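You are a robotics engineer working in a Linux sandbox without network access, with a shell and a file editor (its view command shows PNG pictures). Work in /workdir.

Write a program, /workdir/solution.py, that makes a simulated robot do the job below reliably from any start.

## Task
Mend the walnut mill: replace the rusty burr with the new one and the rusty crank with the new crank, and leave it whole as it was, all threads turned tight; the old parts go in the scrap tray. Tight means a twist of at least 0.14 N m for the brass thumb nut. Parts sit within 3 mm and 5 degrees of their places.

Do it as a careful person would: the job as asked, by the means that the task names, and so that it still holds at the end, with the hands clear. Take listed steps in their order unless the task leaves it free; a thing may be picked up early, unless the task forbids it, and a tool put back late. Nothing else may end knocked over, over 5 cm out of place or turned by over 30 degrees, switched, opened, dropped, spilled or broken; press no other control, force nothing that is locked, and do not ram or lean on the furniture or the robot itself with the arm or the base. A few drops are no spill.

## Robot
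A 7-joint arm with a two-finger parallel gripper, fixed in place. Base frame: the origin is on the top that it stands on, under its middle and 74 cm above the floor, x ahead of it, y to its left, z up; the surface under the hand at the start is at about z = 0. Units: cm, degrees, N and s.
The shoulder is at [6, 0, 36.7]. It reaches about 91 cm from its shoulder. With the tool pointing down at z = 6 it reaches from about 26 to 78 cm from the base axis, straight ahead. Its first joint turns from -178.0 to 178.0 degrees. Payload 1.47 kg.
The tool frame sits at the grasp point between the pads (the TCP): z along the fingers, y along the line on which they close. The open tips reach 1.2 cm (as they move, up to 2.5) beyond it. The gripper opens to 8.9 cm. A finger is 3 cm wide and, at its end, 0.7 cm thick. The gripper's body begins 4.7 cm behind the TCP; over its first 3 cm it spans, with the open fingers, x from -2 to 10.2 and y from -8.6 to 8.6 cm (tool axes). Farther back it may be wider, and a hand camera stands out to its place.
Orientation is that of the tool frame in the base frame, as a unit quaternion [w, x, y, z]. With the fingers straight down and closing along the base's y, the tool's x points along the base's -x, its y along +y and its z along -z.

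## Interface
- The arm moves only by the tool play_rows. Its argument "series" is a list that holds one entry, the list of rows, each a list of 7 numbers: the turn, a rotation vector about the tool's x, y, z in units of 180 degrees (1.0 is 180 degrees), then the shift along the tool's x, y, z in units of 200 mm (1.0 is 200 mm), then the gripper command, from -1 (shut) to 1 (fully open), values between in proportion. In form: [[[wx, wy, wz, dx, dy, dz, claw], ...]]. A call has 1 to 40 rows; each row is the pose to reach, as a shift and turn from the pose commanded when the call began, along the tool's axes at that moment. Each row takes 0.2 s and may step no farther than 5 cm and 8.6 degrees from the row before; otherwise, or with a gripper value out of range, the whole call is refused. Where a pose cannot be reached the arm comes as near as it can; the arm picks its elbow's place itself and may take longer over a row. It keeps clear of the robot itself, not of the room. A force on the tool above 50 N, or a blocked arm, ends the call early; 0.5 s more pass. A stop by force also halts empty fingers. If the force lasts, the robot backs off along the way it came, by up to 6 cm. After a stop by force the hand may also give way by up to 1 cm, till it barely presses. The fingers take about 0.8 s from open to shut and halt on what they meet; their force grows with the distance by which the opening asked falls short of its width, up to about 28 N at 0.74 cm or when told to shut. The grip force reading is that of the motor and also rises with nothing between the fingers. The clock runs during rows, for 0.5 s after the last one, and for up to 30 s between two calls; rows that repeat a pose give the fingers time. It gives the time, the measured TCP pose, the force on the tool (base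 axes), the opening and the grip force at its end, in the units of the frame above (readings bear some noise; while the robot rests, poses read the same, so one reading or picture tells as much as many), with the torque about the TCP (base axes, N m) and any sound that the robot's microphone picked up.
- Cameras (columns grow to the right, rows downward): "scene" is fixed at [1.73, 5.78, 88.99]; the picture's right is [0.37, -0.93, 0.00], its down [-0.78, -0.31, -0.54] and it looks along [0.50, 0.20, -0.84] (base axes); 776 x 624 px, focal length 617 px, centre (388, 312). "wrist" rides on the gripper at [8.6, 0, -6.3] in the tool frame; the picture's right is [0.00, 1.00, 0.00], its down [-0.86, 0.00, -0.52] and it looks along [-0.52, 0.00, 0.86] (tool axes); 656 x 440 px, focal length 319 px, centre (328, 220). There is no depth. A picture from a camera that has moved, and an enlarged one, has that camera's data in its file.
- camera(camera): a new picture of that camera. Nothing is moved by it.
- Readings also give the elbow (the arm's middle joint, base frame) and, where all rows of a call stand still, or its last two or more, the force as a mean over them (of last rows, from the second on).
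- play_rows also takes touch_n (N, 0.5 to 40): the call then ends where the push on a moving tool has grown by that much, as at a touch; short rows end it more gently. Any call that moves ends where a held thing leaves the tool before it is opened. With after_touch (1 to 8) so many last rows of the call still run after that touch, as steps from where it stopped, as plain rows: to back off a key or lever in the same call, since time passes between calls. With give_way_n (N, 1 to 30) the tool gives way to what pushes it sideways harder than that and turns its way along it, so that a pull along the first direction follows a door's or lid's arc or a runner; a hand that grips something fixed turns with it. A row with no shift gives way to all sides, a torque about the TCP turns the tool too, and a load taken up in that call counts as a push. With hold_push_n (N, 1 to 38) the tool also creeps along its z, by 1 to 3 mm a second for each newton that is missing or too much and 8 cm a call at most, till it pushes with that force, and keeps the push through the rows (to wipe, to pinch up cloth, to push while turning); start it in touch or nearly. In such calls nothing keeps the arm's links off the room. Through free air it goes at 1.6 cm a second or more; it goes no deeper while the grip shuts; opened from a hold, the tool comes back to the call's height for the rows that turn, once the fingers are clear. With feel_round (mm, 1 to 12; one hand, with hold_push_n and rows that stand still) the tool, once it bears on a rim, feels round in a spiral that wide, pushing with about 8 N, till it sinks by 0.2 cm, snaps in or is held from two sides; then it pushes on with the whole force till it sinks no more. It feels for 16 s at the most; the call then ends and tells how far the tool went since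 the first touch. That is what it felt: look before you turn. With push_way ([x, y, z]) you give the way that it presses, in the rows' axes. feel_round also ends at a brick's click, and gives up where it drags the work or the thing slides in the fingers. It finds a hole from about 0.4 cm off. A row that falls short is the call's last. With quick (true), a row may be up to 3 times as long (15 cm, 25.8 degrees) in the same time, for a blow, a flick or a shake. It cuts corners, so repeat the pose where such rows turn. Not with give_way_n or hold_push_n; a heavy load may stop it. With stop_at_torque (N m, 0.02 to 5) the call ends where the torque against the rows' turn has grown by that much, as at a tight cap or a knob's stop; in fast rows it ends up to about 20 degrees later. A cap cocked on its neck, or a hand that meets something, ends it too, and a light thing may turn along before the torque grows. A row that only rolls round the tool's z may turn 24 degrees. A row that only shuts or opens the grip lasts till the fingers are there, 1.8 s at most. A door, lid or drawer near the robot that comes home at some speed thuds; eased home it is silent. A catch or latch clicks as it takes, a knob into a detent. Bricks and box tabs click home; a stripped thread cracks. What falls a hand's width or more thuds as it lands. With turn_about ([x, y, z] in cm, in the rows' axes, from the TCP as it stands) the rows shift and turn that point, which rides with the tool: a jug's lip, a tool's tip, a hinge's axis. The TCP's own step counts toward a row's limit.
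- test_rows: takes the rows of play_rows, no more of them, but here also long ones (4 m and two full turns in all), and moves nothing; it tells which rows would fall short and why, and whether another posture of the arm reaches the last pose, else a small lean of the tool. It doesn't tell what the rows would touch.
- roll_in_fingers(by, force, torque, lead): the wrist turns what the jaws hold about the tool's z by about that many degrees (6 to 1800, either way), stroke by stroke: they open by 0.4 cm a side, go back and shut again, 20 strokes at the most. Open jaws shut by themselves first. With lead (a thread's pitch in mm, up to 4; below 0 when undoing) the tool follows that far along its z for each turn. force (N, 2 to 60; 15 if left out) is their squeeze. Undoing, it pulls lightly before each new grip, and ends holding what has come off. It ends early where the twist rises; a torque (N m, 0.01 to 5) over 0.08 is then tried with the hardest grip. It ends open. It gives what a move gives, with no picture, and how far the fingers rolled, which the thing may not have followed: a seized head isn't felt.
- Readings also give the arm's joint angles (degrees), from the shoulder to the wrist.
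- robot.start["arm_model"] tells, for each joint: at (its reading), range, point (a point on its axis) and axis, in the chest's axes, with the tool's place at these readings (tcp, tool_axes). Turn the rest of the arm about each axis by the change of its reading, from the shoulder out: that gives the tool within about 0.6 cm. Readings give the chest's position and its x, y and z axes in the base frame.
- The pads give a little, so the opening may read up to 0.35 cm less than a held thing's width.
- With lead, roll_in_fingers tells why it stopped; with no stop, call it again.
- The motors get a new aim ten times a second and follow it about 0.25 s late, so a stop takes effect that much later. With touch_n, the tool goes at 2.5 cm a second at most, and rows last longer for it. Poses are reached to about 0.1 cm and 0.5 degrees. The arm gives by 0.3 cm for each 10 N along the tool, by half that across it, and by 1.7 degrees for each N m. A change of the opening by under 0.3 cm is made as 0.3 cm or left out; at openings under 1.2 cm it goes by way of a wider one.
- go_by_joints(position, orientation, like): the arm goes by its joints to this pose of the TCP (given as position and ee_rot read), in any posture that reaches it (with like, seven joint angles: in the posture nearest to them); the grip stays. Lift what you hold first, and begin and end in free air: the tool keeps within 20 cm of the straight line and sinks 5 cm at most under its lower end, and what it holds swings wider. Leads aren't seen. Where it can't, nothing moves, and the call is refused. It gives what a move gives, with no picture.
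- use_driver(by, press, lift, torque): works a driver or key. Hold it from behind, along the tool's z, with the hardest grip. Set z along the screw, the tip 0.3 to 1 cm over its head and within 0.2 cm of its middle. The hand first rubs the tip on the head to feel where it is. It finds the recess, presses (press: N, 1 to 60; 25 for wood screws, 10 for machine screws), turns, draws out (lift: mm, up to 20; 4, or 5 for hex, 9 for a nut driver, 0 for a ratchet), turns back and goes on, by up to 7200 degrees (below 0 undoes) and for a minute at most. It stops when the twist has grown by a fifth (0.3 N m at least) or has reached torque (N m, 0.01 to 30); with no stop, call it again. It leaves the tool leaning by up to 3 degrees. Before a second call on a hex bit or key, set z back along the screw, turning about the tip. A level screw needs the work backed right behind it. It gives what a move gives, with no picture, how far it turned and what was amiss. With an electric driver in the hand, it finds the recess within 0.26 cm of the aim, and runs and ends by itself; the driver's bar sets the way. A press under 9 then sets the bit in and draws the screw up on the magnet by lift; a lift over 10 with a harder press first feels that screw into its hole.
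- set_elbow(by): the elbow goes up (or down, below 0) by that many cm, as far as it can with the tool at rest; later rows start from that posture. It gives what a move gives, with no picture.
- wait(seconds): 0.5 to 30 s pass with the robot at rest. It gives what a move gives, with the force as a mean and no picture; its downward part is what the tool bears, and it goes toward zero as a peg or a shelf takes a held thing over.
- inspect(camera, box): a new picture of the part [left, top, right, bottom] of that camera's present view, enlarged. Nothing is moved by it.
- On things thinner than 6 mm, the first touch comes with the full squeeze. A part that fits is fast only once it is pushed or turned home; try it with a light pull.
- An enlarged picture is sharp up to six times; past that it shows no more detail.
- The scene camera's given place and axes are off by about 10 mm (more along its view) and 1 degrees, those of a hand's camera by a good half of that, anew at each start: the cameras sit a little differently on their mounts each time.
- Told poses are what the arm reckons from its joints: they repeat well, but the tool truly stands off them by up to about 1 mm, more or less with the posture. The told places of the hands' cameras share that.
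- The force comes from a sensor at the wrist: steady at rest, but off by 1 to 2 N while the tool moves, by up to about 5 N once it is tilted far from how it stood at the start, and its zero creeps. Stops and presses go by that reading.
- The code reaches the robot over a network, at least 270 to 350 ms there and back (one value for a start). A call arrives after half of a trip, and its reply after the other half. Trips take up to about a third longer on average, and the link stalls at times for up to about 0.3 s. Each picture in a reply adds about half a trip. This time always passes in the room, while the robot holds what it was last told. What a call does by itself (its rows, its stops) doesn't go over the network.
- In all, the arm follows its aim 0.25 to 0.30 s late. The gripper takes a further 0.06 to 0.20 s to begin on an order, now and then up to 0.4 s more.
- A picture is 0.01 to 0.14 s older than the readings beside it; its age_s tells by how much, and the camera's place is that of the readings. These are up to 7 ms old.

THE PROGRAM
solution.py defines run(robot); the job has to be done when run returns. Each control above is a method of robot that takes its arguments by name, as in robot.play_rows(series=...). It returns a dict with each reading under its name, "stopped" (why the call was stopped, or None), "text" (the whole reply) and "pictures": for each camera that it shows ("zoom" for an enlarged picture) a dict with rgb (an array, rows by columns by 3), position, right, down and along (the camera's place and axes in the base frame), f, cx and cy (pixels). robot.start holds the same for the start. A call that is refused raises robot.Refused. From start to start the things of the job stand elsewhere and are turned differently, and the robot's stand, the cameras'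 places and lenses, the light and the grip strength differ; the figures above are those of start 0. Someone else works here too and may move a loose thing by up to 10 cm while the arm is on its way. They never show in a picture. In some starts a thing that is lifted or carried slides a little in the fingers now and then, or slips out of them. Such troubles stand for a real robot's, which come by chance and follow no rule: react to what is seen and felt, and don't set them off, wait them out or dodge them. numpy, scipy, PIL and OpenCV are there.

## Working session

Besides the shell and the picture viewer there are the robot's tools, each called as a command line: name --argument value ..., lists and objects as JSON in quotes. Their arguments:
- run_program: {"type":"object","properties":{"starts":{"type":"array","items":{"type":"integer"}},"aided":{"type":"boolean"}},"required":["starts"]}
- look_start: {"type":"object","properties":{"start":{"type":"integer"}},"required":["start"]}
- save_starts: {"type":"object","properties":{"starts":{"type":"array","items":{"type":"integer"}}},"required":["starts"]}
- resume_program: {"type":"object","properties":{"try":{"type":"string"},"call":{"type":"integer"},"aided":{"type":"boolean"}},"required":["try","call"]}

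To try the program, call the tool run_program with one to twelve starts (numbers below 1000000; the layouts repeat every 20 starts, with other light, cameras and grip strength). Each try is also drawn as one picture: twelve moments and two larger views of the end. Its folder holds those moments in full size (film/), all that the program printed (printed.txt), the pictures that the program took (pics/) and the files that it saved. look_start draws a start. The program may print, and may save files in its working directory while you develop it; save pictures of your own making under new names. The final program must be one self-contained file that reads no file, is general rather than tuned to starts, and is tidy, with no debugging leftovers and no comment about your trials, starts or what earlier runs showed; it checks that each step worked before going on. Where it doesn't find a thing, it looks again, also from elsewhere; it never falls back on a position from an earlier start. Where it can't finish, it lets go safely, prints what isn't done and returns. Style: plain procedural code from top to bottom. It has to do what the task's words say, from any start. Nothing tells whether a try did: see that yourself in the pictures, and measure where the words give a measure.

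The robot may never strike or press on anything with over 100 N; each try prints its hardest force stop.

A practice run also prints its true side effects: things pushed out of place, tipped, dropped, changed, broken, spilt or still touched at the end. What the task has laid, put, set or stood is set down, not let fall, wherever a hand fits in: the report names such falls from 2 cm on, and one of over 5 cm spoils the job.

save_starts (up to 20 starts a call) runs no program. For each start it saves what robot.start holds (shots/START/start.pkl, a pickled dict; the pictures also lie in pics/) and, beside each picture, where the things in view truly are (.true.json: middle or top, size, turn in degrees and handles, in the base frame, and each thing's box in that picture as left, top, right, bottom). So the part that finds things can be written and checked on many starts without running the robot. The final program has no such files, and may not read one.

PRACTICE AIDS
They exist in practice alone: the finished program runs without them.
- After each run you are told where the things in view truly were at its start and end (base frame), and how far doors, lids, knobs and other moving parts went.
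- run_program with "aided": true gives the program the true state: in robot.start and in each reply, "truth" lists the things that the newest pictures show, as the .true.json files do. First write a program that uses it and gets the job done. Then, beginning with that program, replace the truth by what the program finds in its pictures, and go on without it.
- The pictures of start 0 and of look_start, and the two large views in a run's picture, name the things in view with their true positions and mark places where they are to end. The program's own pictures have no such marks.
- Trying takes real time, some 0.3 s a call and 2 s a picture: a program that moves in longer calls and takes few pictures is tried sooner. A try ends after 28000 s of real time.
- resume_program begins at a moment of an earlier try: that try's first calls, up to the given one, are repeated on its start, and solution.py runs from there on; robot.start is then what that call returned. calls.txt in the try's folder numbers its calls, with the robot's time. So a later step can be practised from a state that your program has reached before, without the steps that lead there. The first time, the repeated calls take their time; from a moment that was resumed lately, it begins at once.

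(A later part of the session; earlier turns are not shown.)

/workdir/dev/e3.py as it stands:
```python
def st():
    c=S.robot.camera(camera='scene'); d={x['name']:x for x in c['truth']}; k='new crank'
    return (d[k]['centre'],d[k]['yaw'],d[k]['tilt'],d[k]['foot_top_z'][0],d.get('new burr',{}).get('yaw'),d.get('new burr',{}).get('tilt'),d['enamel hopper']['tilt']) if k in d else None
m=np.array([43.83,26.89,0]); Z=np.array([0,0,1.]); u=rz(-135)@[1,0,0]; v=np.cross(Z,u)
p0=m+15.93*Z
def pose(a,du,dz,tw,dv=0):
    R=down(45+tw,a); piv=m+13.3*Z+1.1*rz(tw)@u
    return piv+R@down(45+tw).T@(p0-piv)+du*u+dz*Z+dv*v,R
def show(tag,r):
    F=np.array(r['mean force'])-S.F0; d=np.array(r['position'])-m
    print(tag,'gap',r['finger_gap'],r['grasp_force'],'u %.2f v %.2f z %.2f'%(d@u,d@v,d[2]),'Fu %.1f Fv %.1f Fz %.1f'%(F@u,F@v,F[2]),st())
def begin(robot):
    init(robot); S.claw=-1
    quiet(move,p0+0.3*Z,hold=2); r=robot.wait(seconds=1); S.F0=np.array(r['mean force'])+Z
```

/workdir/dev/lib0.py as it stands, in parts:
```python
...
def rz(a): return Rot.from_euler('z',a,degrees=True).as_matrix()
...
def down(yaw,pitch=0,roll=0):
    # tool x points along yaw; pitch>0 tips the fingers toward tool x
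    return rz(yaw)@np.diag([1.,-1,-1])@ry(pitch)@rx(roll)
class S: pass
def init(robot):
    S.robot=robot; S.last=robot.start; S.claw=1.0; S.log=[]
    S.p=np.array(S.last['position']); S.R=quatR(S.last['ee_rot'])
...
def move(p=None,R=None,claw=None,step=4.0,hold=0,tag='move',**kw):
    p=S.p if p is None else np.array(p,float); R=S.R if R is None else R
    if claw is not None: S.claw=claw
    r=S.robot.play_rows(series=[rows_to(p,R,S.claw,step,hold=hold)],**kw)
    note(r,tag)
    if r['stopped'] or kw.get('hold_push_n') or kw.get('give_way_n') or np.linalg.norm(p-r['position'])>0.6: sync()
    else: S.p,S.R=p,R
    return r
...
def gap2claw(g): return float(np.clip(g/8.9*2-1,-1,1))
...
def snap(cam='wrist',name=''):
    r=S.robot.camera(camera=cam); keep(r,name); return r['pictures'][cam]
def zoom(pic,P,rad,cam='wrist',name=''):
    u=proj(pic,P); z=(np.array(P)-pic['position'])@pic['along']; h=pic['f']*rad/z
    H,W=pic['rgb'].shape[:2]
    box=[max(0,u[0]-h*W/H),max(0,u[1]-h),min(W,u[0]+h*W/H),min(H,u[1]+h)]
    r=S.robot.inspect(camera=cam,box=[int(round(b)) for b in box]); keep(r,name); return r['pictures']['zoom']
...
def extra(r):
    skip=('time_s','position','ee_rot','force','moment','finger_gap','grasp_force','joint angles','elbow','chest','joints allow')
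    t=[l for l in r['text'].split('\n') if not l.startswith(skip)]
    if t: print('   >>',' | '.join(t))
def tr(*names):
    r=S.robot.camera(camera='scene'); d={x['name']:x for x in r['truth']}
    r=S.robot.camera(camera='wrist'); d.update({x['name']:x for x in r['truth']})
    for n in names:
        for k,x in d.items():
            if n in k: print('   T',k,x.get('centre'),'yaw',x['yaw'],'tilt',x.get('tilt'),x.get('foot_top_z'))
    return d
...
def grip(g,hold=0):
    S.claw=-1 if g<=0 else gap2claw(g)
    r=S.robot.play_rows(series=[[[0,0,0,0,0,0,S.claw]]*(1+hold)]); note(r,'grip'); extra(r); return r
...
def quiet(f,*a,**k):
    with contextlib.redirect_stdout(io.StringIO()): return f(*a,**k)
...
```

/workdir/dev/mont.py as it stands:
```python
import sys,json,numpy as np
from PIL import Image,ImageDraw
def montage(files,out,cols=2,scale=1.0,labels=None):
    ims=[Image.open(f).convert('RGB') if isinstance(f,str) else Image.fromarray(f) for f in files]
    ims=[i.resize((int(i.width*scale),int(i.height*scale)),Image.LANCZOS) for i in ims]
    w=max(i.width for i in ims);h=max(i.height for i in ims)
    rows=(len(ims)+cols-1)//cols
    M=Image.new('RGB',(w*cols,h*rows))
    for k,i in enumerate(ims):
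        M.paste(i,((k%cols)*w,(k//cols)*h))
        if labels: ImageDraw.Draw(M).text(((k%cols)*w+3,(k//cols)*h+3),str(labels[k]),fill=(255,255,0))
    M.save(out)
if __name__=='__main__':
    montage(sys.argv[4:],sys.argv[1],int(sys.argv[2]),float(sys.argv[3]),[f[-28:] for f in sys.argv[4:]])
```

View /workdir/start0/pics/000_scene.png

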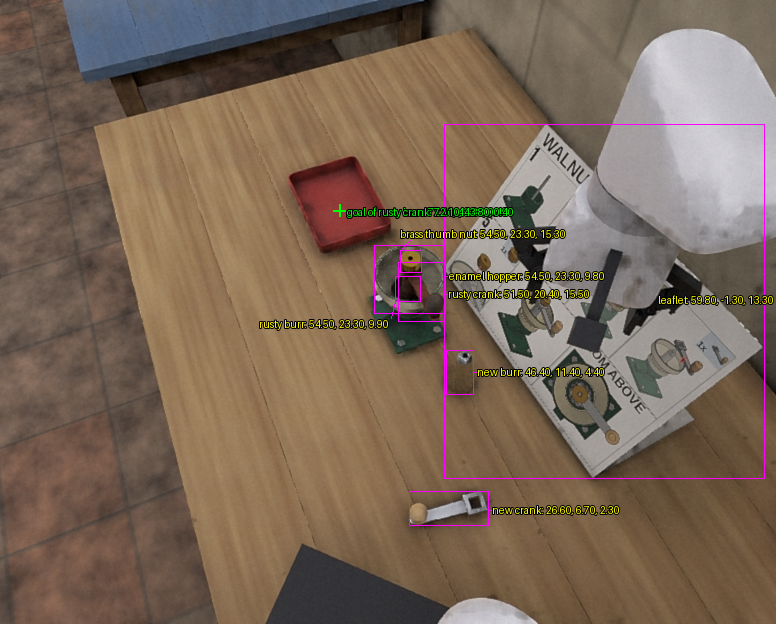

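```bash
cd /workdir; ls runs/002_start15 runs/002_start15/pics runs/003_start15/pics runs/010_start15/pics runs/023_start15; cat runs/023_start15/printed.txt | tail -30; cat dev/e1.py; cat shots/15/pics/*.true.json | head -100
```

```text
runs/002_start15:
calls.txt
film
film.png
pics
printed.txt
solution.py

runs/002_start15/pics:
000_scene.json
000_scene.png
000_wrist.json
000_wrist.png
001_zoom.json
001_zoom.png
002_zoom.json
002_zoom.png
003_zoom.json
003_zoom.png
004_zoom.json
004_zoom.png
005_zoom.json
005_zoom.png
006_zoom.json
006_zoom.png
007_zoom.json
007_zoom.png

runs/003_start15/pics:
000_scene.json
000_scene.png
000_wrist.json
000_wrist.png
005_wrist.json
005_wrist.png
006_zoom.json
006_zoom.png
008_wrist.json
008_wrist.png
010_zoom.json
010_zoom.png
012_wrist.json
012_wrist.png
013_zoom.json
013_zoom.png
016_wrist.json
016_wrist.png
017_zoom.json
017_zoom.png
019_wrist.json
019_wrist.png
020_zoom.json
020_zoom.png
023_wrist.json
023_wrist.png
024_zoom.json
024_zoom.png
026_wrist.json
026_wrist.png
027_zoom.json
027_zoom.png

runs/010_start15/pics:
164_wrist.json
164_wrist.png
165_zoom.json
165_zoom.png
169_scene.json
169_scene.png
170_wrist.json
170_wrist.png
172_wrist.json
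172_wrist.png
173_zoom.json
173_zoom.png
176_scene.json
176_scene.png
177_wrist.json
177_wrist.png
179_scene.json
179_scene.png
180_wrist.json
180_wrist.png
182_scene.json
182_scene.png
183_wrist.json
183_wrist.png
185_wrist.json
185_wrist.png
186_zoom.json
186_zoom.png
187_scene.json
187_scene.png
188_zoom.json
188_zoom.png
192_wrist.json
192_wrist.png
193_zoom.json
193_zoom.png
199_scene.json
199_scene.png
200_wrist.json
200_wrist.png
202_scene.json
202_scene.png
203_wrist.json
203_wrist.png
204_scene.json
204_scene.png
205_zoom.json
205_zoom.png

runs/023_start15:
calls.txt
film
film.png
pics
printed.txt
solution.py
(6, 0, -0.05, 9, [2.78, 3.1, 3.5]) Fu 0.6 Fz -0.0 Mz 0.03 (-126.0, 6, 12.4, 140.0) -> (67.0, 90, -0.2, 141.0) (67.0, 90, -0.2, 141.0)
def run(robot):
    begin(robot)
    quiet(move,*pose(4,0,0,0))
    show('pose',quiet(move,*pose(9.5,0,-0.03,0),hold=3))
    for dv in (0.15,0.3,0.4):
        show(dv,quiet(move,*pose(9.5,0,-0.03,0,dv),hold=3))
    show('open',quiet(grip,3.0,hold=3))
    for dv in (0.35,0.3,0.25,0.2,0.15,0.1,0.05,0):
        show(dv,quiet(move,*pose(9.5,0,-0.03,0,dv),hold=3))
    show('open',quiet(grip,4.0,hold=3))
{"time_s": 0.0, "things": [{"name": "new burr", "centre": [45.2, 10.0, 4.4], "size": [4.4, 4.2, 8.7], "yaw": 116.0, "tilt": 0, "foot_top_z": [0.0, 8.7], "box": [370, 262, 385, 279]}, {"name": "enamel hopper", "centre": [43.8, 26.9, 9.8], "size": [10.7, 10.7, 5.6], "yaw": -135.0, "tilt": 0, "foot_top_z": [7.0, 12.6], "box": [333, 285, 419, 361]}, {"name": "new crank", "centre": [32.6, 18.7, 2.3], "size": [10.9, 2.8, 4.5], "yaw": -41.0, "tilt": 0, "foot_top_z": [0.0, 4.5], "box": [431, 311, 498, 371]}, {"name": "brass thumb nut", "centre": [43.8, 26.9, 15.3], "size": [3.0, 3.0, 1.9], "yaw": -135.0, "tilt": 0, "foot_top_z": [14.4, 16.3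], "box": [363, 276, 388, 300]}, {"name": "rusty burr", "centre": [43.8, 26.9, 9.9], "size": [4.4, 4.2, 8.7], "yaw": -135.0, "tilt": 0, "foot_top_z": [5.5, 14.2], "box": [367, 300, 386, 331]}, {"name": "rusty crank", "centre": [40.9, 24.0, 15.5], "size": [10.9, 2.8, 4.5], "yaw": -135.0, "tilt": 2, "foot_top_z": [13.0, 17.9], "box": [360, 248, 435, 311]}, {"name": "scrap", "top": [61.5, 47.4, 0.4], "size": [18.4, 13.4], "yaw": -135.0}]}{"time_s": 0.0, "things": [{"name": "new burr", "centre": [45.2, 10.0, 4.4], "size": [4.4, 4.2, 8.7], "yaw": 116.0, "tilt": 0, "foot_top_z": [0.0, 8.7], "box": [340, 149, 367, 190]}, {"name": "enamel hopper", "centre": [43.8, 26.9, 9.8], "size": [10.7, 10.7, 5.6], "yaw": -135.0, "tilt": 0, "foot_top_z": [7.0, 12.6], "box": [444, 142, 536, 223]}, {"name": "new crank", "centre": [32.6, 18.7, 2.3], "size": [10.9, 2.8, 4.5], "yaw": -41.0, "tilt": 0, "foot_top_z": [0.0, 4.5], "box": [389, 39, 456, 117]}, {"name": "brass thumb nut", "centre": [43.8, 26.9, 15.3], "size": [3.0, 3.0, 1.9], "yaw": -135.0, "tilt": 0, "foot_top_z": [14.4, 16.3], "box": [487, 185, 518, 212]}, {"name": "rusty burr", "centre": [43.8, 26.9, 9.9], "size": [4.4, 4.2, 8.7], "yaw": -135.0, "tilt": 0, "foot_top_z": [5.5, 14.2], "box": [460, 157, 488, 189]}, {"name": "rusty crank", "centre": [40.9, 24.0, 15.5], "size": [10.9, 2.8, 4.5], "yaw": -135.0, "tilt": 2, "foot_top_z": [13.0, 17.9], "box": [447, 136, 506, 200]}, {"name": "scrap", "top": [61.5, 47.4, 0.4], "size": [18.4, 13.4], "yaw": -135.0}]}
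```

```bash
cd /workdir; python3 dev/mont.py dev/m0.png 3 0.7 runs/002_start15/pics/00[1-6]_zoom.png; python3 dev/mont.py dev/m1.png 3 0.8 runs/003_start15/pics/0{06,10,13,17,20,24}_zoom.png runs/010_start15/pics/{165,173,186}_zoom.png
```

```text
(no output)
```

View /workdir/dev/m0.png

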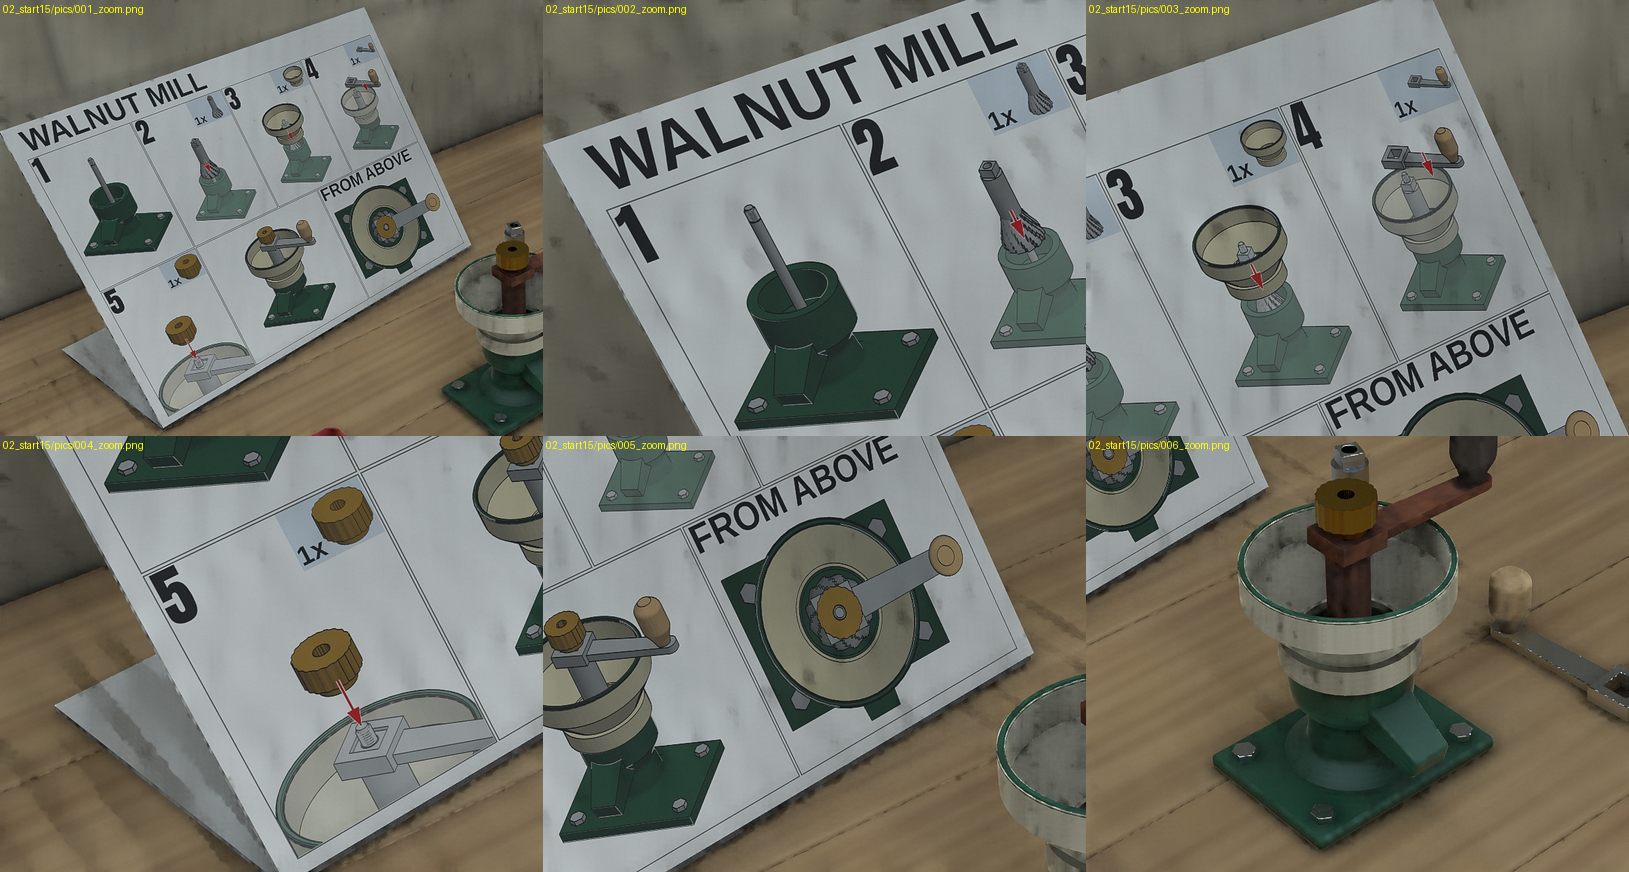

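View /workdir/dev/m1.png

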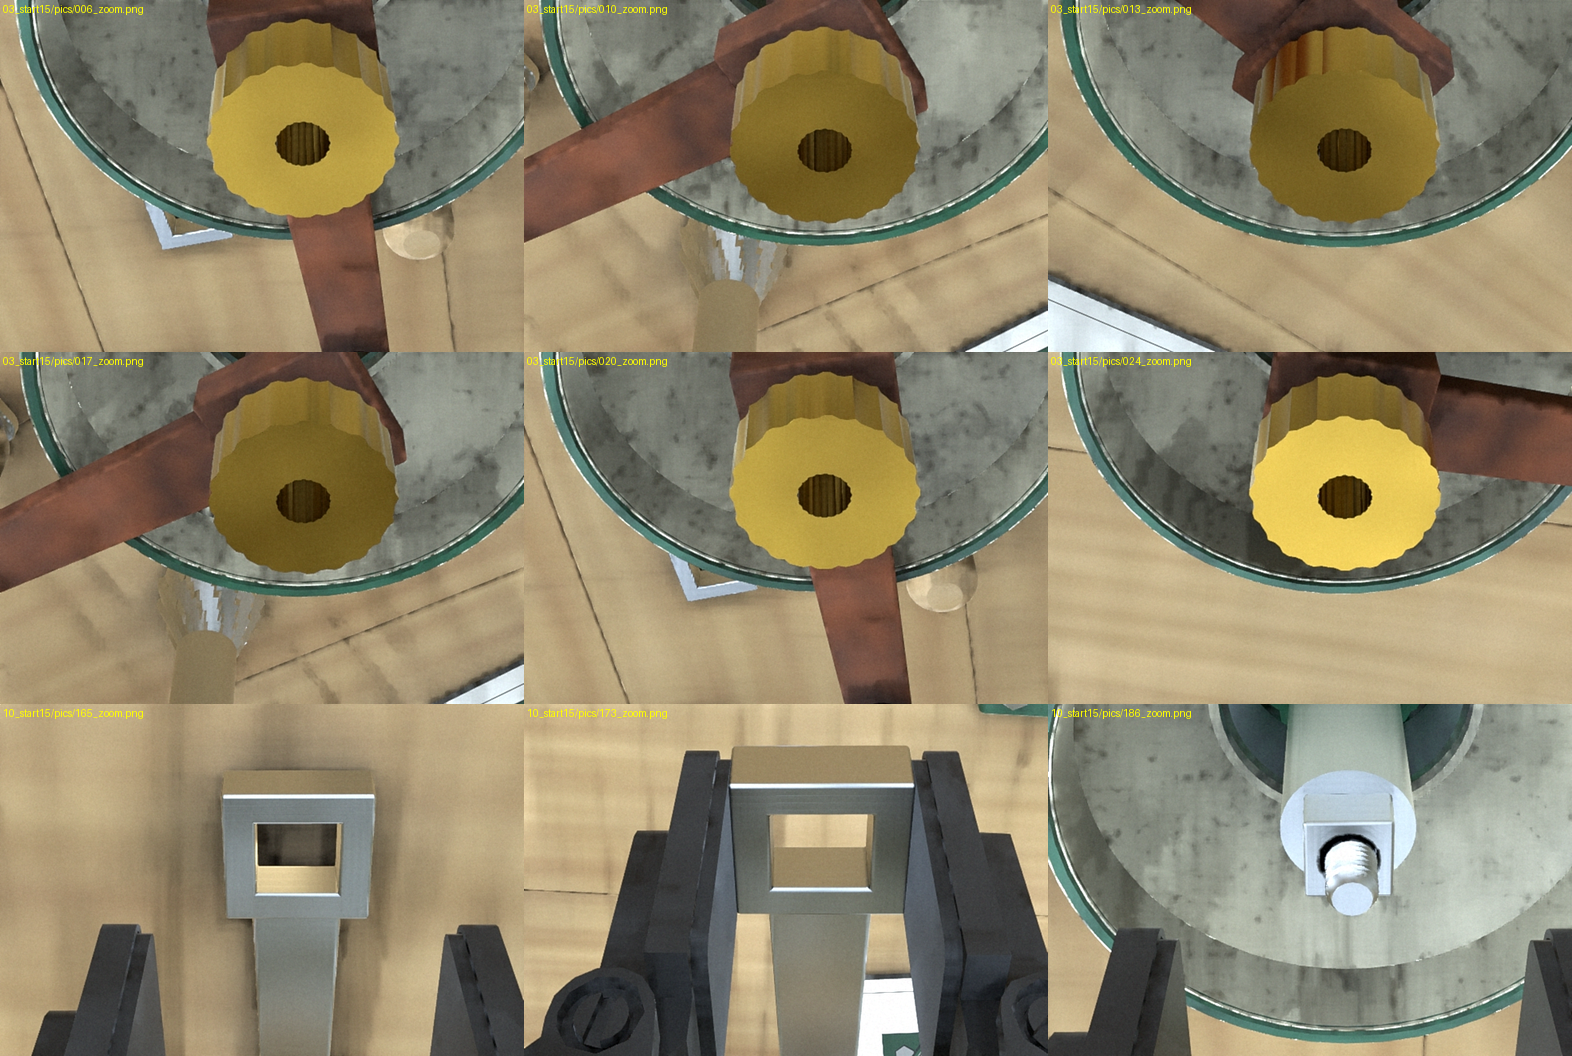

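```bash
cd /workdir; sed -n 120,160p runs/010_start15/calls.txt | cut -c1-160; cat runs/010_start15/solution.py | sed -n '/^def run/,$p'; cat runs/010_start15/printed.txt | cut -c1-220 | head -40
```

```text
120 336.7 s play_rows
121 337.9 s play_rows
122 339.2 s play_rows
123 340.7 s play_rows
124 341.8 s play_rows
125 342.2 s camera
126 342.8 s camera
127 344.3 s play_rows
128 349.1 s play_rows
129 350.8 s play_rows
130 351.2 s camera
131 351.7 s camera
132 353.2 s play_rows
133 354.5 s play_rows
134 355.9 s wait
135 357.2 s play_rows
136 360.5 s play_rows
137 362.4 s play_rows
138 362.8 s camera
139 363.4 s inspect
140 366.2 s play_rows
141 368.3 s play_rows
142 368.6 s camera
143 369.3 s camera
144 371.5 s play_rows
145 371.9 s camera
146 372.5 s inspect
147 376.0 s play_rows
148 377.1 s play_rows
149 377.4 s camera
150 378.0 s camera
151 380.6 s play_rows
152 380.9 s camera
153 381.5 s camera
154 383.3 s play_rows
155 383.6 s camera
156 384.2 s camera
157 385.7 s play_rows
158 386.0 s camera
159 386.6 s inspect
160 387.2 s camera
def run(robot):
    r=robot.wait(seconds=0.5); robot.start=r
    init(robot); S.claw=gap2claw(4.2)
    m=np.array([43.80,26.88,0]); Z=np.array([0,0,1.])
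    move(m+24*Z)
    h=np.array([29.54,21.36,0])
    move(h+24*Z,down(139))
    move(h+7*Z)
    pic=snap(name='crank7'); zoom(pic,h+1*Z,3.,name='crank7z')
    move(h+2.65*Z,touch_n=4)
    grip(0)
    tr('new crank')
    move(h+22*Z)
    pic=snap(name='crankgrip'); zoom(pic,S.p-2*Z,2.5,name='crankgripz')
    move(m+22*Z,down(45))
    move(m+18.5*Z)
    tr('new crank')
    extra(move(m+15*Z,touch_n=4))
    tr('new ')
    grip(4.2)
    tr('new ')
    move(m+20*Z)
    pic=snap(name='crankon'); zoom(pic,m+14*Z,2.5,name='crankonz')
    pic=snap('scene'); zoom(pic,m+14*Z,5,'scene')
    move(m+24*Z)
    n=np.array([30,38,0.])
    move(n+24*Z)
    move(n+7*Z)
    pic=snap(name='nut7'); zoom(pic,n+1.5*Z,2.5,name='nut7z')
    move(n+3.0*Z,touch_n=4)
    grip(0)
    move(n+22*Z)
    move(m+22*Z,down(35+120))
    move(m+19*Z)
    tr('nut')
    extra(move(m+17*Z,touch_n=4))
    tr('nut','new ')
    pic=snap('scene'); zoom(pic,m+14*Z,5,'scene')
move t 357.2 p [43.74, 26.85, 23.99] yaw 45.0 F [0.3, -0.2, -0.4] M [0.01, 0.03, 0.03] gap 4.15 0.1 q [29, 5, 6, 126, 0, 49, -9] 
move t 360.5 p [29.52, 21.42, 24.0] yaw 138.9 F [-0.2, 0.1, 0.2] M [-0.02, -0.04, 0.03] gap 4.15 0.2 q [39, -23, 4, 155, 2, 48, -98] 
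move t 362.4 p [29.55, 21.35, 7.0] yaw 138.8 F [0.4, -0.2, -0.1] M [0.01, 0.05, 0.03] gap 4.15 0.1 q [38, 12, 3, 159, -6, 9, -92] 
move t 366.2 p [29.58, 21.35, 2.63] yaw 138.8 F [-0.1, 0.0, 0.1] M [0.0, -0.03, 0.03] gap 4.15 0.0 q [41, 23, -1, 157, -8, 0, -90] 
grip t 368.3 p [29.57, 21.34, 2.64] yaw 138.8 F [-0.1, 0.0, 0.0] M [0.0, -0.01, 0.02] gap 2.81 28.1 q [41, 23, -1, 157, -8, 0, -90] 
   >> mean force: [-0.02, 0.03, 0.13]
   T new crank [32.6, 18.7, 2.3] yaw -41.0 tilt 0 [0.0, 4.5]
move t 371.5 p [29.49, 21.39, 21.99] yaw 138.8 F [0.4, 0.0, -1.2] M [0.02, 0.08, 0.03] gap 2.81 28.1 q [39, -20, 4, 156, 2, 44, -98] 
move t 376.0 p [43.76, 26.93, 21.98] yaw 45.0 F [0.2, -0.1, -1.2] M [0.04, -0.02, 0.03] gap 2.81 27.3 q [29, 7, 7, 127, -2, 46, -8] 
move t 377.1 p [43.81, 26.92, 18.6] yaw 45.0 F [0.5, -0.2, -0.8] M [0.05, 0.03, 0.03] gap 2.81 27.7 q [29, 11, 7, 129, -2, 40, -8] 
   T new crank [40.9, 24.1, 18.2] yaw -135.0 tilt 0 [15.9, 20.5]
move t 380.6 p [43.83, 26.9, 15.93] yaw 45.0 F [0.4, -0.1, 0.4] M [-0.04, 0.02, 0.03] gap 2.81 27.4 q [29, 14, 6, 130, -3, 36, -7] stopped in row 1: the force on the tool changed by as much as was asked; the commanded po
   >> stopped in row 1: the force on the tool changed by as much as was asked; the commanded pose now lies on the row's line, as far along as the tool got
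   T new burr [43.9, 26.9, 9.9] yaw 135.0 tilt 0 [5.5, 14.2]
   T new crank [41.0, 24.0, 15.5] yaw -135.0 tilt 0 [13.3, 17.8]
grip t 383.3 p [43.82, 26.91, 15.93] yaw 45.0 F [0.6, 0.2, 0.0] M [-0.04, 0.08, 0.03] gap 4.15 0.0 q [29, 14, 6, 130, -3, 36, -7] 
   >> mean force: [0.56, 0.14, 0.08]
   T new burr [43.8, 26.9, 9.9] yaw 135.0 tilt 0 [5.5, 14.2]
   T new crank [32.2, 24.6, 1.6] yaw -50.0 tilt 78 [-0.7, 3.9]
move t 385.7 p [43.76, 26.84, 19.96] yaw 45.0 F [0.5, 0.2, 0.1] M [-0.05, 0.07, 0.03] gap 4.15 0.0 q [29, 9, 7, 128, -2, 42, -8] 
move t 389.1 p [43.78, 26.88, 23.97] yaw 44.9 F [0.3, 0.5, -0.2] M [-0.08, 0.03, 0.03] gap 4.15 0.0 q [28, 5, 7, 126, -1, 49, -8] 
move t 391.0 p [30.0, 37.98, 24.0] yaw 45.0 F [0.1, 0.1, -0.2] M [-0.02, 0.0, 0.01] gap 4.15 0.1 q [40, 3, 18, 129, -2, 48, 14] 
move t 392.9 p [30.01, 38.06, 7.04] yaw 44.9 F [0.4, 0.3, -0.3] M [-0.04, 0.06, 0.04] gap 4.15 0.0 q [44, 27, 12, 132, -15, 22, 24] 
move t 396.6 p [29.95, 38.02, 3.04] yaw 45.0 F [0.0, -0.2, -0.1] M [0.01, 0.0, 0.03] gap 4.15 0.1 q [46, 34, 9, 130, -18, 17, 26] 
grip t 398.6 p [29.94, 38.0, 3.05] yaw 45.0 F [0.1, -0.3, 0.0] M [0.01, 0.01, 0.02] gap 2.88 27.6 q [46, 34, 9, 130, -18, 17, 26] 
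   >> mean force: [0.07, -0.26, -0.02]
move t 400.6 p [29.98, 37.99, 22.0] yaw 45.0 F [0.6, 0.0, -0.7] M [-0.01, 0.09, 0.0] gap 2.88 28.2 q [38, 5, 20, 130, -3, 45, 15] 
move t 404.3 p [43.84, 26.89, 22.05] yaw 154.8 F [0.2, 0.3, -0.6] M [-0.08, 0.03, 0.02] gap 2.88 27.9 q [20, 8, 16, 127, -3, 46, -117] 
move t 405.4 p [43.84, 26.92, 19.07] yaw 154.6 F [0.5, 0.2, -0.7] M [-0.04, 0.06, 0.02] gap 2.88 28.3 q [20, 11, 16, 128, -4, 41, -116] 
   T brass thumb nut [43.8, 26.9, 16.9] yaw 50.0 tilt 0 [15.9, 17.8]
move t 408.1 p [43.82, 26.86, 18.16] yaw 154.6 F [0.0, 0.0, 0.3] M [-0.02, -0.01, 0.03] gap 2.88 27.7 q [20, 12, 16, 129, -5, 40, -116] stopped in row 1: the force on the tool changed by as much as was asked; the command
   >> stopped in row 1: the force on the tool changed by as much as was asked; the commanded pose now lies on the row's line, as far along as the tool got
   T brass thumb nut [43.8, 26.9, 16.1] yaw 50.0 tilt 0 [15.1, 17.0]
   T new burr [43.8, 26.9, 9.9] yaw 135.0 tilt 0 [5.5, 14.2]
   T new crank [32.2, 24.6, 1.6] yaw -50.0 tilt 78 [-0.7, 3.9]
```

```bash
cd /workdir; cat > dev/e1.py <<'EOF'
def run(robot):
    r=robot.wait(seconds=0.5); robot.start=r
    init(robot); S.claw=gap2claw(4.2)
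    move(m+24*Z)
    h=np.array([29.54,21.36,0]); k=h+8.4*rz(-41)@[1,0,0]
    move(k+24*Z,down(49))
    move(k+9*Z)
    pic=snap(name='knob9'); zoom(pic,k+2.5*Z,3.,name='knob9z')
    move(k+3.9*Z,touch_n=4)
    pic=snap(name='knob4'); zoom(pic,k+2.5*Z,3.,name='knob4z')
    grip(0)
    tr('new crank')
    move(k+22*Z)
    tr('new crank')
    pic=snap(name='crankgrip'); zoom(pic,h+(22-3.9+1.1)*Z,2.5,name='crankgripz')
    move(m+8.4*u+22*Z,down(-45))
    move(m+8.4*u+19.5*Z)
    tr('new crank')
    pic=snap(name='over'); zoom(pic,m+16.7*Z,2.5,name='overz')
    extra(move(m+8.4*u+16.5*Z,touch_n=2,step=0.3))
    tr('new ')
    pic=snap(name='on'); zoom(pic,m+14.4*Z,2.5,name='onz')
EOF
cat dev/lib0.py dev/e3.py dev/e1.py > solution.py
```

```text
(no output)
```

resume_program --try "010_start15" --call 133 --aided true

```text
start 15: the program ran to its end; ended at 385 s after 28 calls; force stops 0; side effects: wm crank is still touched; picture: runs/024_start15/film.png
truly, at the start (base frame, cm): new burr middle [45.2, 10.0, 4.4], turned 116.0 degrees; enamel hopper middle [43.8, 26.9, 9.8], turned -135.0 degrees; new crank middle [32.6, 18.7, 2.3], turned -41.0 degrees; brass thumb nut middle [43.8, 26.9, 15.3], turned -135.0 degrees; rusty burr middle [43.8, 26.9, 9.9], turned -135.0 degrees; rusty crank middle [40.9, 24.0, 15.5], turned -135.0 degrees; scrap top [61.5, 47.4, 0.4], turned -135.0 degrees
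truly, at the end (base frame, cm): new burr middle [43.8, 26.9, 9.9], turned 136.0 degrees; enamel hopper middle [43.7, 25.8, 10.3], turned -135.0 degrees; new crank middle [40.9, 24.0, 15.6], turned -135.0 degrees; brass thumb nut middle [30.0, 38.0, 1.0], turned -60.0 degrees; rusty burr middle [60.2, 45.9, 4.8], turned -135.0 degrees; rusty crank middle [58.5, 42.5, 2.7], turned 135.0 degrees; scrap top [61.5, 47.4, 0.4], turned -135.0 degrees; leaflet middle [71.6, 12.1, 13.3], turned -127.0 degrees; scrap tray middle [61.5, 47.4, 1.4], turned -135.0 degrees
move t 357.3 p [43.84, 26.89, 24.04] yaw 45.0 F [0.3, 0.2, 0.1] M [-0.04, 0.03, 0.03] gap 4.15 0.1 q [29, 5, 6, 126, 0, 49, -9] 
move t 359.0 p [35.83, 15.81, 24.08] yaw 48.9 F [-0.1, -0.3, 0.1] M [0.03, -0.01, 0.03] gap 4.15 0.2 q [26, -19, 2, 151, 0, 47, -21] 
move t 360.7 p [35.92, 15.84, 9.07] yaw 48.9 F [1.3, 0.3, 0.2] M [-0.01, 0.19, 0.03] gap 4.15 0.1 q [25, 9, 3, 156, -2, 15, -19] 
move t 364.9 p [35.93, 15.8, 3.93] yaw 48.9 F [0.3, -0.1, 0.0] M [0.0, 0.04, 0.03] gap 4.15 0.0 q [26, 21, 1, 154, -4, 5, -18] 
grip t 367.8 p [35.94, 15.83, 3.98] yaw 48.9 F [0.1, 0.1, 0.1] M [0.0, 0.03, 0.03] gap 2.35 27.5 q [26, 21, 1, 154, -4, 5, -18] 
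   >> mean force: [0.22, 0.06, 0.08]
   T new crank [32.7, 18.6, 2.3] yaw -41.0 tilt 0 [0.0, 4.5]
move t 371.0 p [35.83, 15.88, 22.03] yaw 48.9 F [0.2, 0.1, -1.2] M [-0.04, 0.01, 0.02] gap 2.35 28.1 q [26, -16, 2, 152, 0, 43, -21] 
   T new crank [32.7, 18.7, 20.3] yaw -41.0 tilt 0 [18.1, 22.6]
move t 376.6 p [37.88, 20.99, 22.02] yaw -45.0 F [-0.3, -0.3, -0.7] M [0.03, 0.0, 0.01] gap 2.35 27.3 q [18, -8, 16, 144, 3, 43, 76] 
move t 377.8 p [37.94, 20.93, 19.61] yaw -45.0 F [0.6, -0.1, -0.7] M [-0.02, 0.08, 0.03] gap 2.35 27.7 q [17, -4, 16, 146, 2, 38, 77] 
   T new crank [40.9, 24.0, 17.8] yaw -135.0 tilt 0 [15.6, 20.1]
move t 382.9 p [37.96, 21.0, 17.25] yaw -44.9 F [0.5, 0.2, -0.9] M [-0.06, 0.07, 0.03] gap 2.35 27.4 q [17, 0, 16, 146, 0, 34, 78] stopped in row 10: the force on the tool changed by as much as was asked; the commanded pose now lies on the row's line, as far along as the tool got
   >> stopped in row 10: the force on the tool changed by as much as was asked; the commanded pose now lies on the row's line, as far along as the tool got
   T new burr [43.8, 26.9, 9.9] yaw 136.0 tilt 0 [5.5, 14.2]
   T new crank [40.9, 24.0, 15.6] yaw -135.0 tilt 1 [13.3, 17.9]
```

```bash
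cd /workdir; python3 - <<'EOF'
import pickle
for n,r in pickle.load(open('runs/024_start15/log.pkl','rb')):
    print(n,[(x['centre'],x['size'],x['tilt']) for x in r.get('truth',[]) if 'hopper' in x['name']])
EOF
ls runs/024_start15/pics; python3 dev/mont.py dev/m1.png 3 0.8 $(ls runs/024_start15/pics/*zoom.png) $(ls runs/024_start15/pics/*wrist.png | tail -1)
```

```text
knob9 [([43.8, 26.9, 9.8], [10.7, 10.7, 5.6], 0)]
knob9z [([43.8, 26.9, 9.8], [10.7, 10.7, 5.6], 0)]
knob4 [([43.7, 25.8, 10.3], [10.7, 10.7, 5.6], 13)]
knob4z [([43.7, 25.8, 10.3], [10.7, 10.7, 5.6], 13)]
crankgrip [([43.7, 25.8, 10.3], [10.7, 10.7, 5.6], 13)]
crankgripz [([43.7, 25.8, 10.3], [10.7, 10.7, 5.6], 13)]
over [([43.7, 25.8, 10.3], [10.7, 10.7, 5.6], 13)]
overz [([43.7, 25.8, 10.3], [10.7, 10.7, 5.6], 13)]
on [([43.7, 25.8, 10.3], [10.7, 10.7, 5.6], 13)]
onz [([43.7, 25.8, 10.3], [10.7, 10.7, 5.6], 13)]
165_wrist.json
165_wrist.png
166_zoom.json
166_zoom.png
168_wrist.json
168_wrist.png
169_zoom.json
169_zoom.png
171_scene.json
171_scene.png
172_wrist.json
172_wrist.png
174_scene.json
174_scene.png
175_wrist.json
175_wrist.png
176_wrist.json
176_wrist.png
177_zoom.json
177_zoom.png
180_scene.json
180_scene.png
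181_wrist.json
181_wrist.png
182_wrist.json
182_wrist.png
183_zoom.json
183_zoom.png
185_scene.json
185_scene.png
186_wrist.json
186_wrist.png
187_wrist.json
187_wrist.png
188_zoom.json
188_zoom.png
```

View /workdir/dev/m1.png

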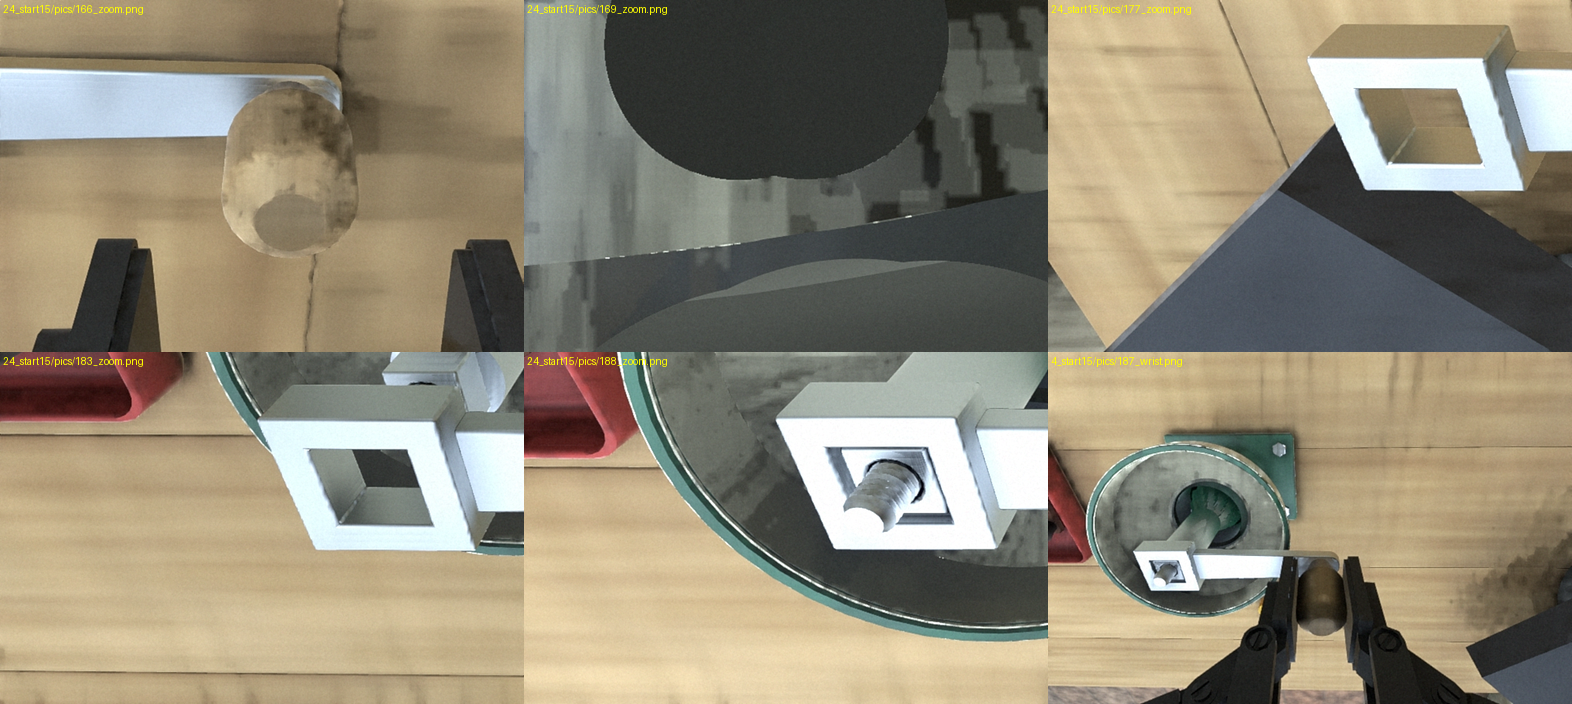

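```bash
cd /workdir; cat > dev/e1.py <<'EOF'
def run(robot):
    r=robot.wait(seconds=0.5); robot.start=r
    init(robot); S.claw=gap2claw(4.2)
    move(m+24*Z)
    h=np.array([29.54,21.36,0]); k=h+8.35*rz(-41)@[1,0,0]
    move(k+24*Z,down(-45))
    move(k+24*Z,down(-131))
    move(k+9*Z)
    move(k+3.9*Z,touch_n=4)
    pic=snap(name='knob4'); zoom(pic,k+2.5*Z,3.,name='knob4z')
    grip(0)
    tr('new crank','hopper')
    move(k+22*Z)
    move(k+22*Z,down(0))
    move(m+8.35*u+22*Z,down(135))
    move(m+8.35*u+19.5*Z,hold=2)
    tr('new crank','hopper')
    pic=snap(name='over'); zoom(pic,m+16.7*Z,2.5,name='overz')
    extra(move(m+8.35*u+16.5*Z,touch_n=2,step=0.3))
    tr('new ')
    pic=snap(name='on'); zoom(pic,m+14.4*Z,2.5,name='onz')
EOF
cat dev/lib0.py dev/e3.py dev/e1.py > solution.py
```

```text
(no output)
```

resume_program --try "010_start15" --call 133 --aided true

```text
start 15: the program ran to its end; ended at 391 s after 24 calls; force stops 0; side effects: wm crank is still touched; picture: runs/025_start15/film.png
truly, at the start (base frame, cm): new burr middle [45.2, 10.0, 4.4], turned 116.0 degrees; enamel hopper middle [43.8, 26.9, 9.8], turned -135.0 degrees; new crank middle [32.6, 18.7, 2.3], turned -41.0 degrees; brass thumb nut middle [43.8, 26.9, 15.3], turned -135.0 degrees; rusty burr middle [43.8, 26.9, 9.9], turned -135.0 degrees; rusty crank middle [40.9, 24.0, 15.5], turned -135.0 degrees; scrap top [61.5, 47.4, 0.4], turned -135.0 degrees
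truly, at the end (base frame, cm): new burr middle [43.8, 26.9, 9.9], turned 136.0 degrees; enamel hopper middle [43.8, 26.9, 9.8], turned -135.0 degrees; new crank middle [41.2, 23.8, 16.5], turned -139.0 degrees; brass thumb nut middle [30.0, 38.0, 1.0], turned -60.0 degrees; rusty burr middle [60.2, 45.9, 4.8], turned -135.0 degrees; rusty crank middle [58.5, 42.5, 2.7], turned 135.0 degrees; scrap top [61.5, 47.4, 0.4], turned -135.0 degrees; leaflet middle [71.6, 12.1, 13.3], turned -127.0 degrees; scrap tray middle [61.5, 47.4, 1.4], turned -135.0 degrees
move t 357.2 p [43.77, 26.86, 23.98] yaw 45.0 F [0.3, -0.1, -0.3] M [0.01, 0.04, 0.02] gap 4.15 0.1 q [29, 5, 6, 126, 0, 49, -9] 
move t 360.5 p [35.85, 15.9, 24.09] yaw -45.0 F [-0.1, 0.1, 0.2] M [-0.03, -0.02, 0.03] gap 4.15 0.2 q [21, -19, 7, 151, 3, 48, 71] 
move t 363.6 p [35.84, 15.87, 24.03] yaw -131.3 F [0.4, -0.3, -0.2] M [0.04, 0.05, 0.03] gap 4.15 0.1 q [9, -19, 19, 151, 8, 48, 153] 
move t 365.2 p [35.86, 15.91, 9.09] yaw -131.2 F [0.2, -0.2, -0.1] M [0.02, 0.02, 0.03] gap 4.15 0.1 q [7, 10, 19, 156, -12, 16, 168] 
move t 368.2 p [35.9, 15.81, 3.97] yaw -131.2 F [0.4, -0.2, 0.4] M [0.02, 0.06, 0.03] gap 4.15 0.0 q [23, 21, 2, 154, -11, 5, 168] 
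grip t 371.2 p [35.9, 15.81, 3.99] yaw -131.2 F [0.3, 0.0, 0.4] M [0.01, 0.06, 0.03] gap 2.4 27.6 q [23, 21, 2, 154, -11, 5, 168] 
   >> mean force: [0.42, -0.23, 0.5]
   T new crank [32.7, 18.6, 2.3] yaw -41.0 tilt 0 [0.0, 4.5]
   T enamel hopper [43.8, 26.9, 9.8] yaw -135.0 tilt 0 [7.0, 12.6]
move t 374.4 p [35.8, 15.89, 22.06] yaw -131.2 F [0.5, 0.0, -1.2] M [-0.03, 0.04, 0.03] gap 2.35 27.3 q [18, -16, 10, 152, 4, 44, 156] 
move t 378.7 p [35.81, 15.91, 22.1] yaw 0.0 F [0.7, 0.0, -0.7] M [0.01, 0.11, 0.03] gap 2.35 27.8 q [36, -16, -8, 152, -3, 43, 31] 
move t 383.1 p [37.87, 21.06, 22.06] yaw 134.9 F [0.3, 0.2, -0.8] M [-0.06, 0.06, 0.02] gap 2.35 28.0 q [52, -8, -18, 144, -4, 43, -99] 
move t 384.6 p [37.94, 20.95, 19.55] yaw 134.8 F [0.4, 0.3, -0.9] M [-0.08, 0.07, 0.02] gap 2.35 27.6 q [51, -4, -18, 145, -2, 38, -100] 
   T new crank [41.1, 23.8, 17.7] yaw -139.0 tilt 4 [15.3, 20.1]
   T enamel hopper [43.8, 26.9, 9.8] yaw -135.0 tilt 0 [7.0, 12.6]
move t 388.9 p [38.0, 21.01, 18.28] yaw 134.7 F [0.2, -0.1, 0.0] M [0.01, -0.01, 0.01] gap 2.35 27.9 q [51, -2, -18, 146, -1, 36, -100] stopped in row 6: the force on the tool changed by as much as was asked; the commanded pose now lies on the row's line, as far along as the tool got
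   >> stopped in row 6: the force on the tool changed by as much as was asked; the commanded pose now lies on the row's line, as far along as the tool got
   T new burr [43.8, 26.9, 9.9] yaw 136.0 tilt 0 [5.5, 14.2]
   T new crank [41.2, 23.8, 16.5] yaw -139.0 tilt 4 [14.1, 18.9]
```

```bash
cd /workdir; tail -8 runs/025_start15/calls.txt
```

```text
150 385.4 s camera
151 386.0 s camera
152 386.6 s inspect
153 388.9 s play_rows
154 389.3 s camera
155 389.9 s camera
156 390.4 s camera
157 391.0 s inspect
```

```bash
cd /workdir; cat > dev/e4.py <<'EOF'
def path(poses,claw,**kw):
    rows=[]
    for p,R in poses:
        d=S.R.T@(np.array(p)-S.p); w=Rot.from_matrix(S.R.T@R).as_rotvec(degrees=True)
        rows.append([float(x) for x in [*(w/180),*(d/20),claw]])
    r=S.robot.play_rows(series=[rows],**kw); S.last=r; S.p,S.R=poses[-1]; S.claw=claw
    return r
def run(robot):
    global p0
    begin(robot)
    for a,du,dz,tw,dv,DU,DZ in TR:
        quiet(move,*pose(0,0,0,tw))
        quiet(move,*pose(a/2,du,0,tw))
        quiet(move,*pose(a,du,dz,tw))
        r=quiet(move,*pose(a,du,dz,tw,dv),hold=3)
        if VERB: show('pre',r)
        r=quiet(grip,3.05,hold=2)
        if VERB: show('open',r)
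        n=20
        P=[pose(a,du+DU*k/n,dz+DZ*k/n,tw,dv*(1-k/n)) for k in range(1,n+1)]
        if VERB:
            for i in range(0,n,4): show(i,path(P[i:i+4]+[P[i+3]]*3,S.claw))
        else: path(P,S.claw)
        s1=st()
        quiet(grip,3.6)
        robot.wait(seconds=3)
        s=st()
        print((a,du,dz,tw,dv,DU,DZ),'->',s1 and s1[1:5],s)
        if s is None or s[0][2]<14: break
        t=s[2]
        quiet(move,*pose(t,0.06,max(0,t-9.5)*0.075,s[1]+135),hold=2)
        quiet(grip,0)
        quiet(move,*pose(0,0,0.05,0),hold=1)
        r=quiet(move,p0+0.25*Z,down(45),hold=1)
        r=quiet(move,p0-0.3*Z,touch_n=2.5,step=0.1); p0[2]=S.p[2]
EOF
cat > dev/e1.py <<'EOF'
VERB=1
TR=[(9.5,0,0,0,0.45,0.6,-0.2),(9.5,-0.12,0,0,0.45,0.6,-0.2)]
EOF
cat dev/lib0.py dev/e3.py dev/e4.py dev/e1.py > solution.py
```

```text
(no output)
```

resume_program --try "010_start15" --call 151 --aided true

```text
start 15: the program ran to its end; ended at 450 s after 49 calls; force stops 0; side effects: none; picture: runs/026_start15/film.png
truly, at the start (base frame, cm): new burr middle [45.2, 10.0, 4.4], turned 116.0 degrees; enamel hopper middle [43.8, 26.9, 9.8], turned -135.0 degrees; new crank middle [32.6, 18.7, 2.3], turned -41.0 degrees; brass thumb nut middle [43.8, 26.9, 15.3], turned -135.0 degrees; rusty burr middle [43.8, 26.9, 9.9], turned -135.0 degrees; rusty crank middle [40.9, 24.0, 15.5], turned -135.0 degrees; scrap top [61.5, 47.4, 0.4], turned -135.0 degrees
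truly, at the end (base frame, cm): new burr middle [43.9, 26.9, 9.9], turned 135.0 degrees; enamel hopper middle [43.8, 26.9, 9.8], turned -135.0 degrees; new crank middle [31.6, 22.8, 1.6], turned -29.0 degrees; brass thumb nut middle [30.0, 38.0, 1.0], turned -60.0 degrees; rusty burr middle [60.2, 45.9, 4.8], turned -135.0 degrees; rusty crank middle [58.5, 42.5, 2.7], turned 135.0 degrees; scrap top [61.5, 47.4, 0.4], turned -135.0 degrees; leaflet middle [71.6, 12.1, 13.3], turned -127.0 degrees; scrap tray middle [61.5, 47.4, 1.4], turned -135.0 degrees
pre gap 2.81 27.9 u 0.42 v 0.20 z 16.09 Fu 0.2 Fv -4.8 Fz 0.7 ([40.9, 23.7, 15.1], -135.0, 9, 11.9, 135.0, 0, 0)
open gap 3.08 0.2 u 0.42 v 0.20 z 16.08 Fu -0.1 Fv -0.4 Fz 0.1 ([40.9, 23.6, 15.1], -134.0, 10, 11.9, 136.0, 0, 0)
0 gap 3.12 1.1 u 0.52 v 0.36 z 16.07 Fu -1.1 Fv -2.4 Fz -0.5 ([40.9, 23.7, 15.1], -135.0, 10, 11.9, 135.0, 0, 0)
4 gap 3.08 0.1 u 0.71 v 0.26 z 15.99 Fu 0.3 Fv -0.2 Fz -0.0 ([40.8, 23.7, 15.1], -135.0, 10, 11.9, 135.0, 0, 0)
8 gap 3.08 0.1 u 0.76 v 0.18 z 15.98 Fu 0.2 Fv -0.2 Fz 0.1 ([40.8, 23.7, 15.1], -135.0, 10, 11.9, 135.0, 0, 0)
12 gap 3.08 0.0 u 0.93 v 0.06 z 15.98 Fu 0.1 Fv -0.2 Fz -0.1 ([40.8, 23.7, 15.1], -135.0, 10, 11.9, 135.0, 0, 0)
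16 gap 3.08 0.3 u 1.01 v 0.01 z 15.87 Fu -0.2 Fv 0.1 Fz -0.1 ([40.9, 23.7, 15.1], -135.0, 11, 11.8, 135.0, 0, 0)
(9.5, 0, 0, 0, 0.45, 0.6, -0.2) -> (-135.0, 11, 11.8, 135.0) ([40.9, 23.6, 15.1], -135.0, 11, 11.8, 135.0, 0, 0)
pre gap 2.81 27.7 u 0.35 v 0.20 z 16.08 Fu 2.0 Fv -3.8 Fz 1.2 ([41.0, 23.7, 15.1], -135.0, 9, 11.9, 135.0, 0, 0)
open gap 3.08 0.1 u 0.34 v 0.17 z 16.08 Fu 0.2 Fv -0.4 Fz 0.2 ([31.6, 22.8, 1.6], -29.0, 78, -0.7, 135.0, 0, 0)
0 gap 3.08 0.1 u 0.35 v 0.31 z 16.07 Fu -0.1 Fv -0.2 Fz 0.2 ([31.6, 22.8, 1.6], -29.0, 78, -0.7, 135.0, 0, 0)
4 gap 3.08 0.0 u 0.58 v 0.27 z 15.98 Fu 0.1 Fv -0.0 Fz 0.1 ([31.6, 22.8, 1.6], -29.0, 78, -0.7, 135.0, 0, 0)
8 gap 3.08 0.1 u 0.65 v 0.18 z 15.97 Fu -0.2 Fv -0.3 Fz 0.1 ([31.6, 22.8, 1.6], -29.0, 78, -0.7, 135.0, 0, 0)
12 gap 3.08 0.1 u 0.81 v 0.06 z 15.99 Fu 0.0 Fv -0.3 Fz 0.2 ([31.6, 22.8, 1.6], -29.0, 78, -0.7, 135.0, 0, 0)
16 gap 3.08 0.1 u 0.88 v -0.02 z 15.86 Fu 0.1 Fv -0.1 Fz -0.1 ([31.6, 22.8, 1.6], -29.0, 78, -0.7, 135.0, 0, 0)
(9.5, -0.12, 0, 0, 0.45, 0.6, -0.2) -> (-29.0, 78, -0.7, 135.0) ([31.6, 22.8, 1.6], -29.0, 78, -0.7, 135.0, 0, 0)
```

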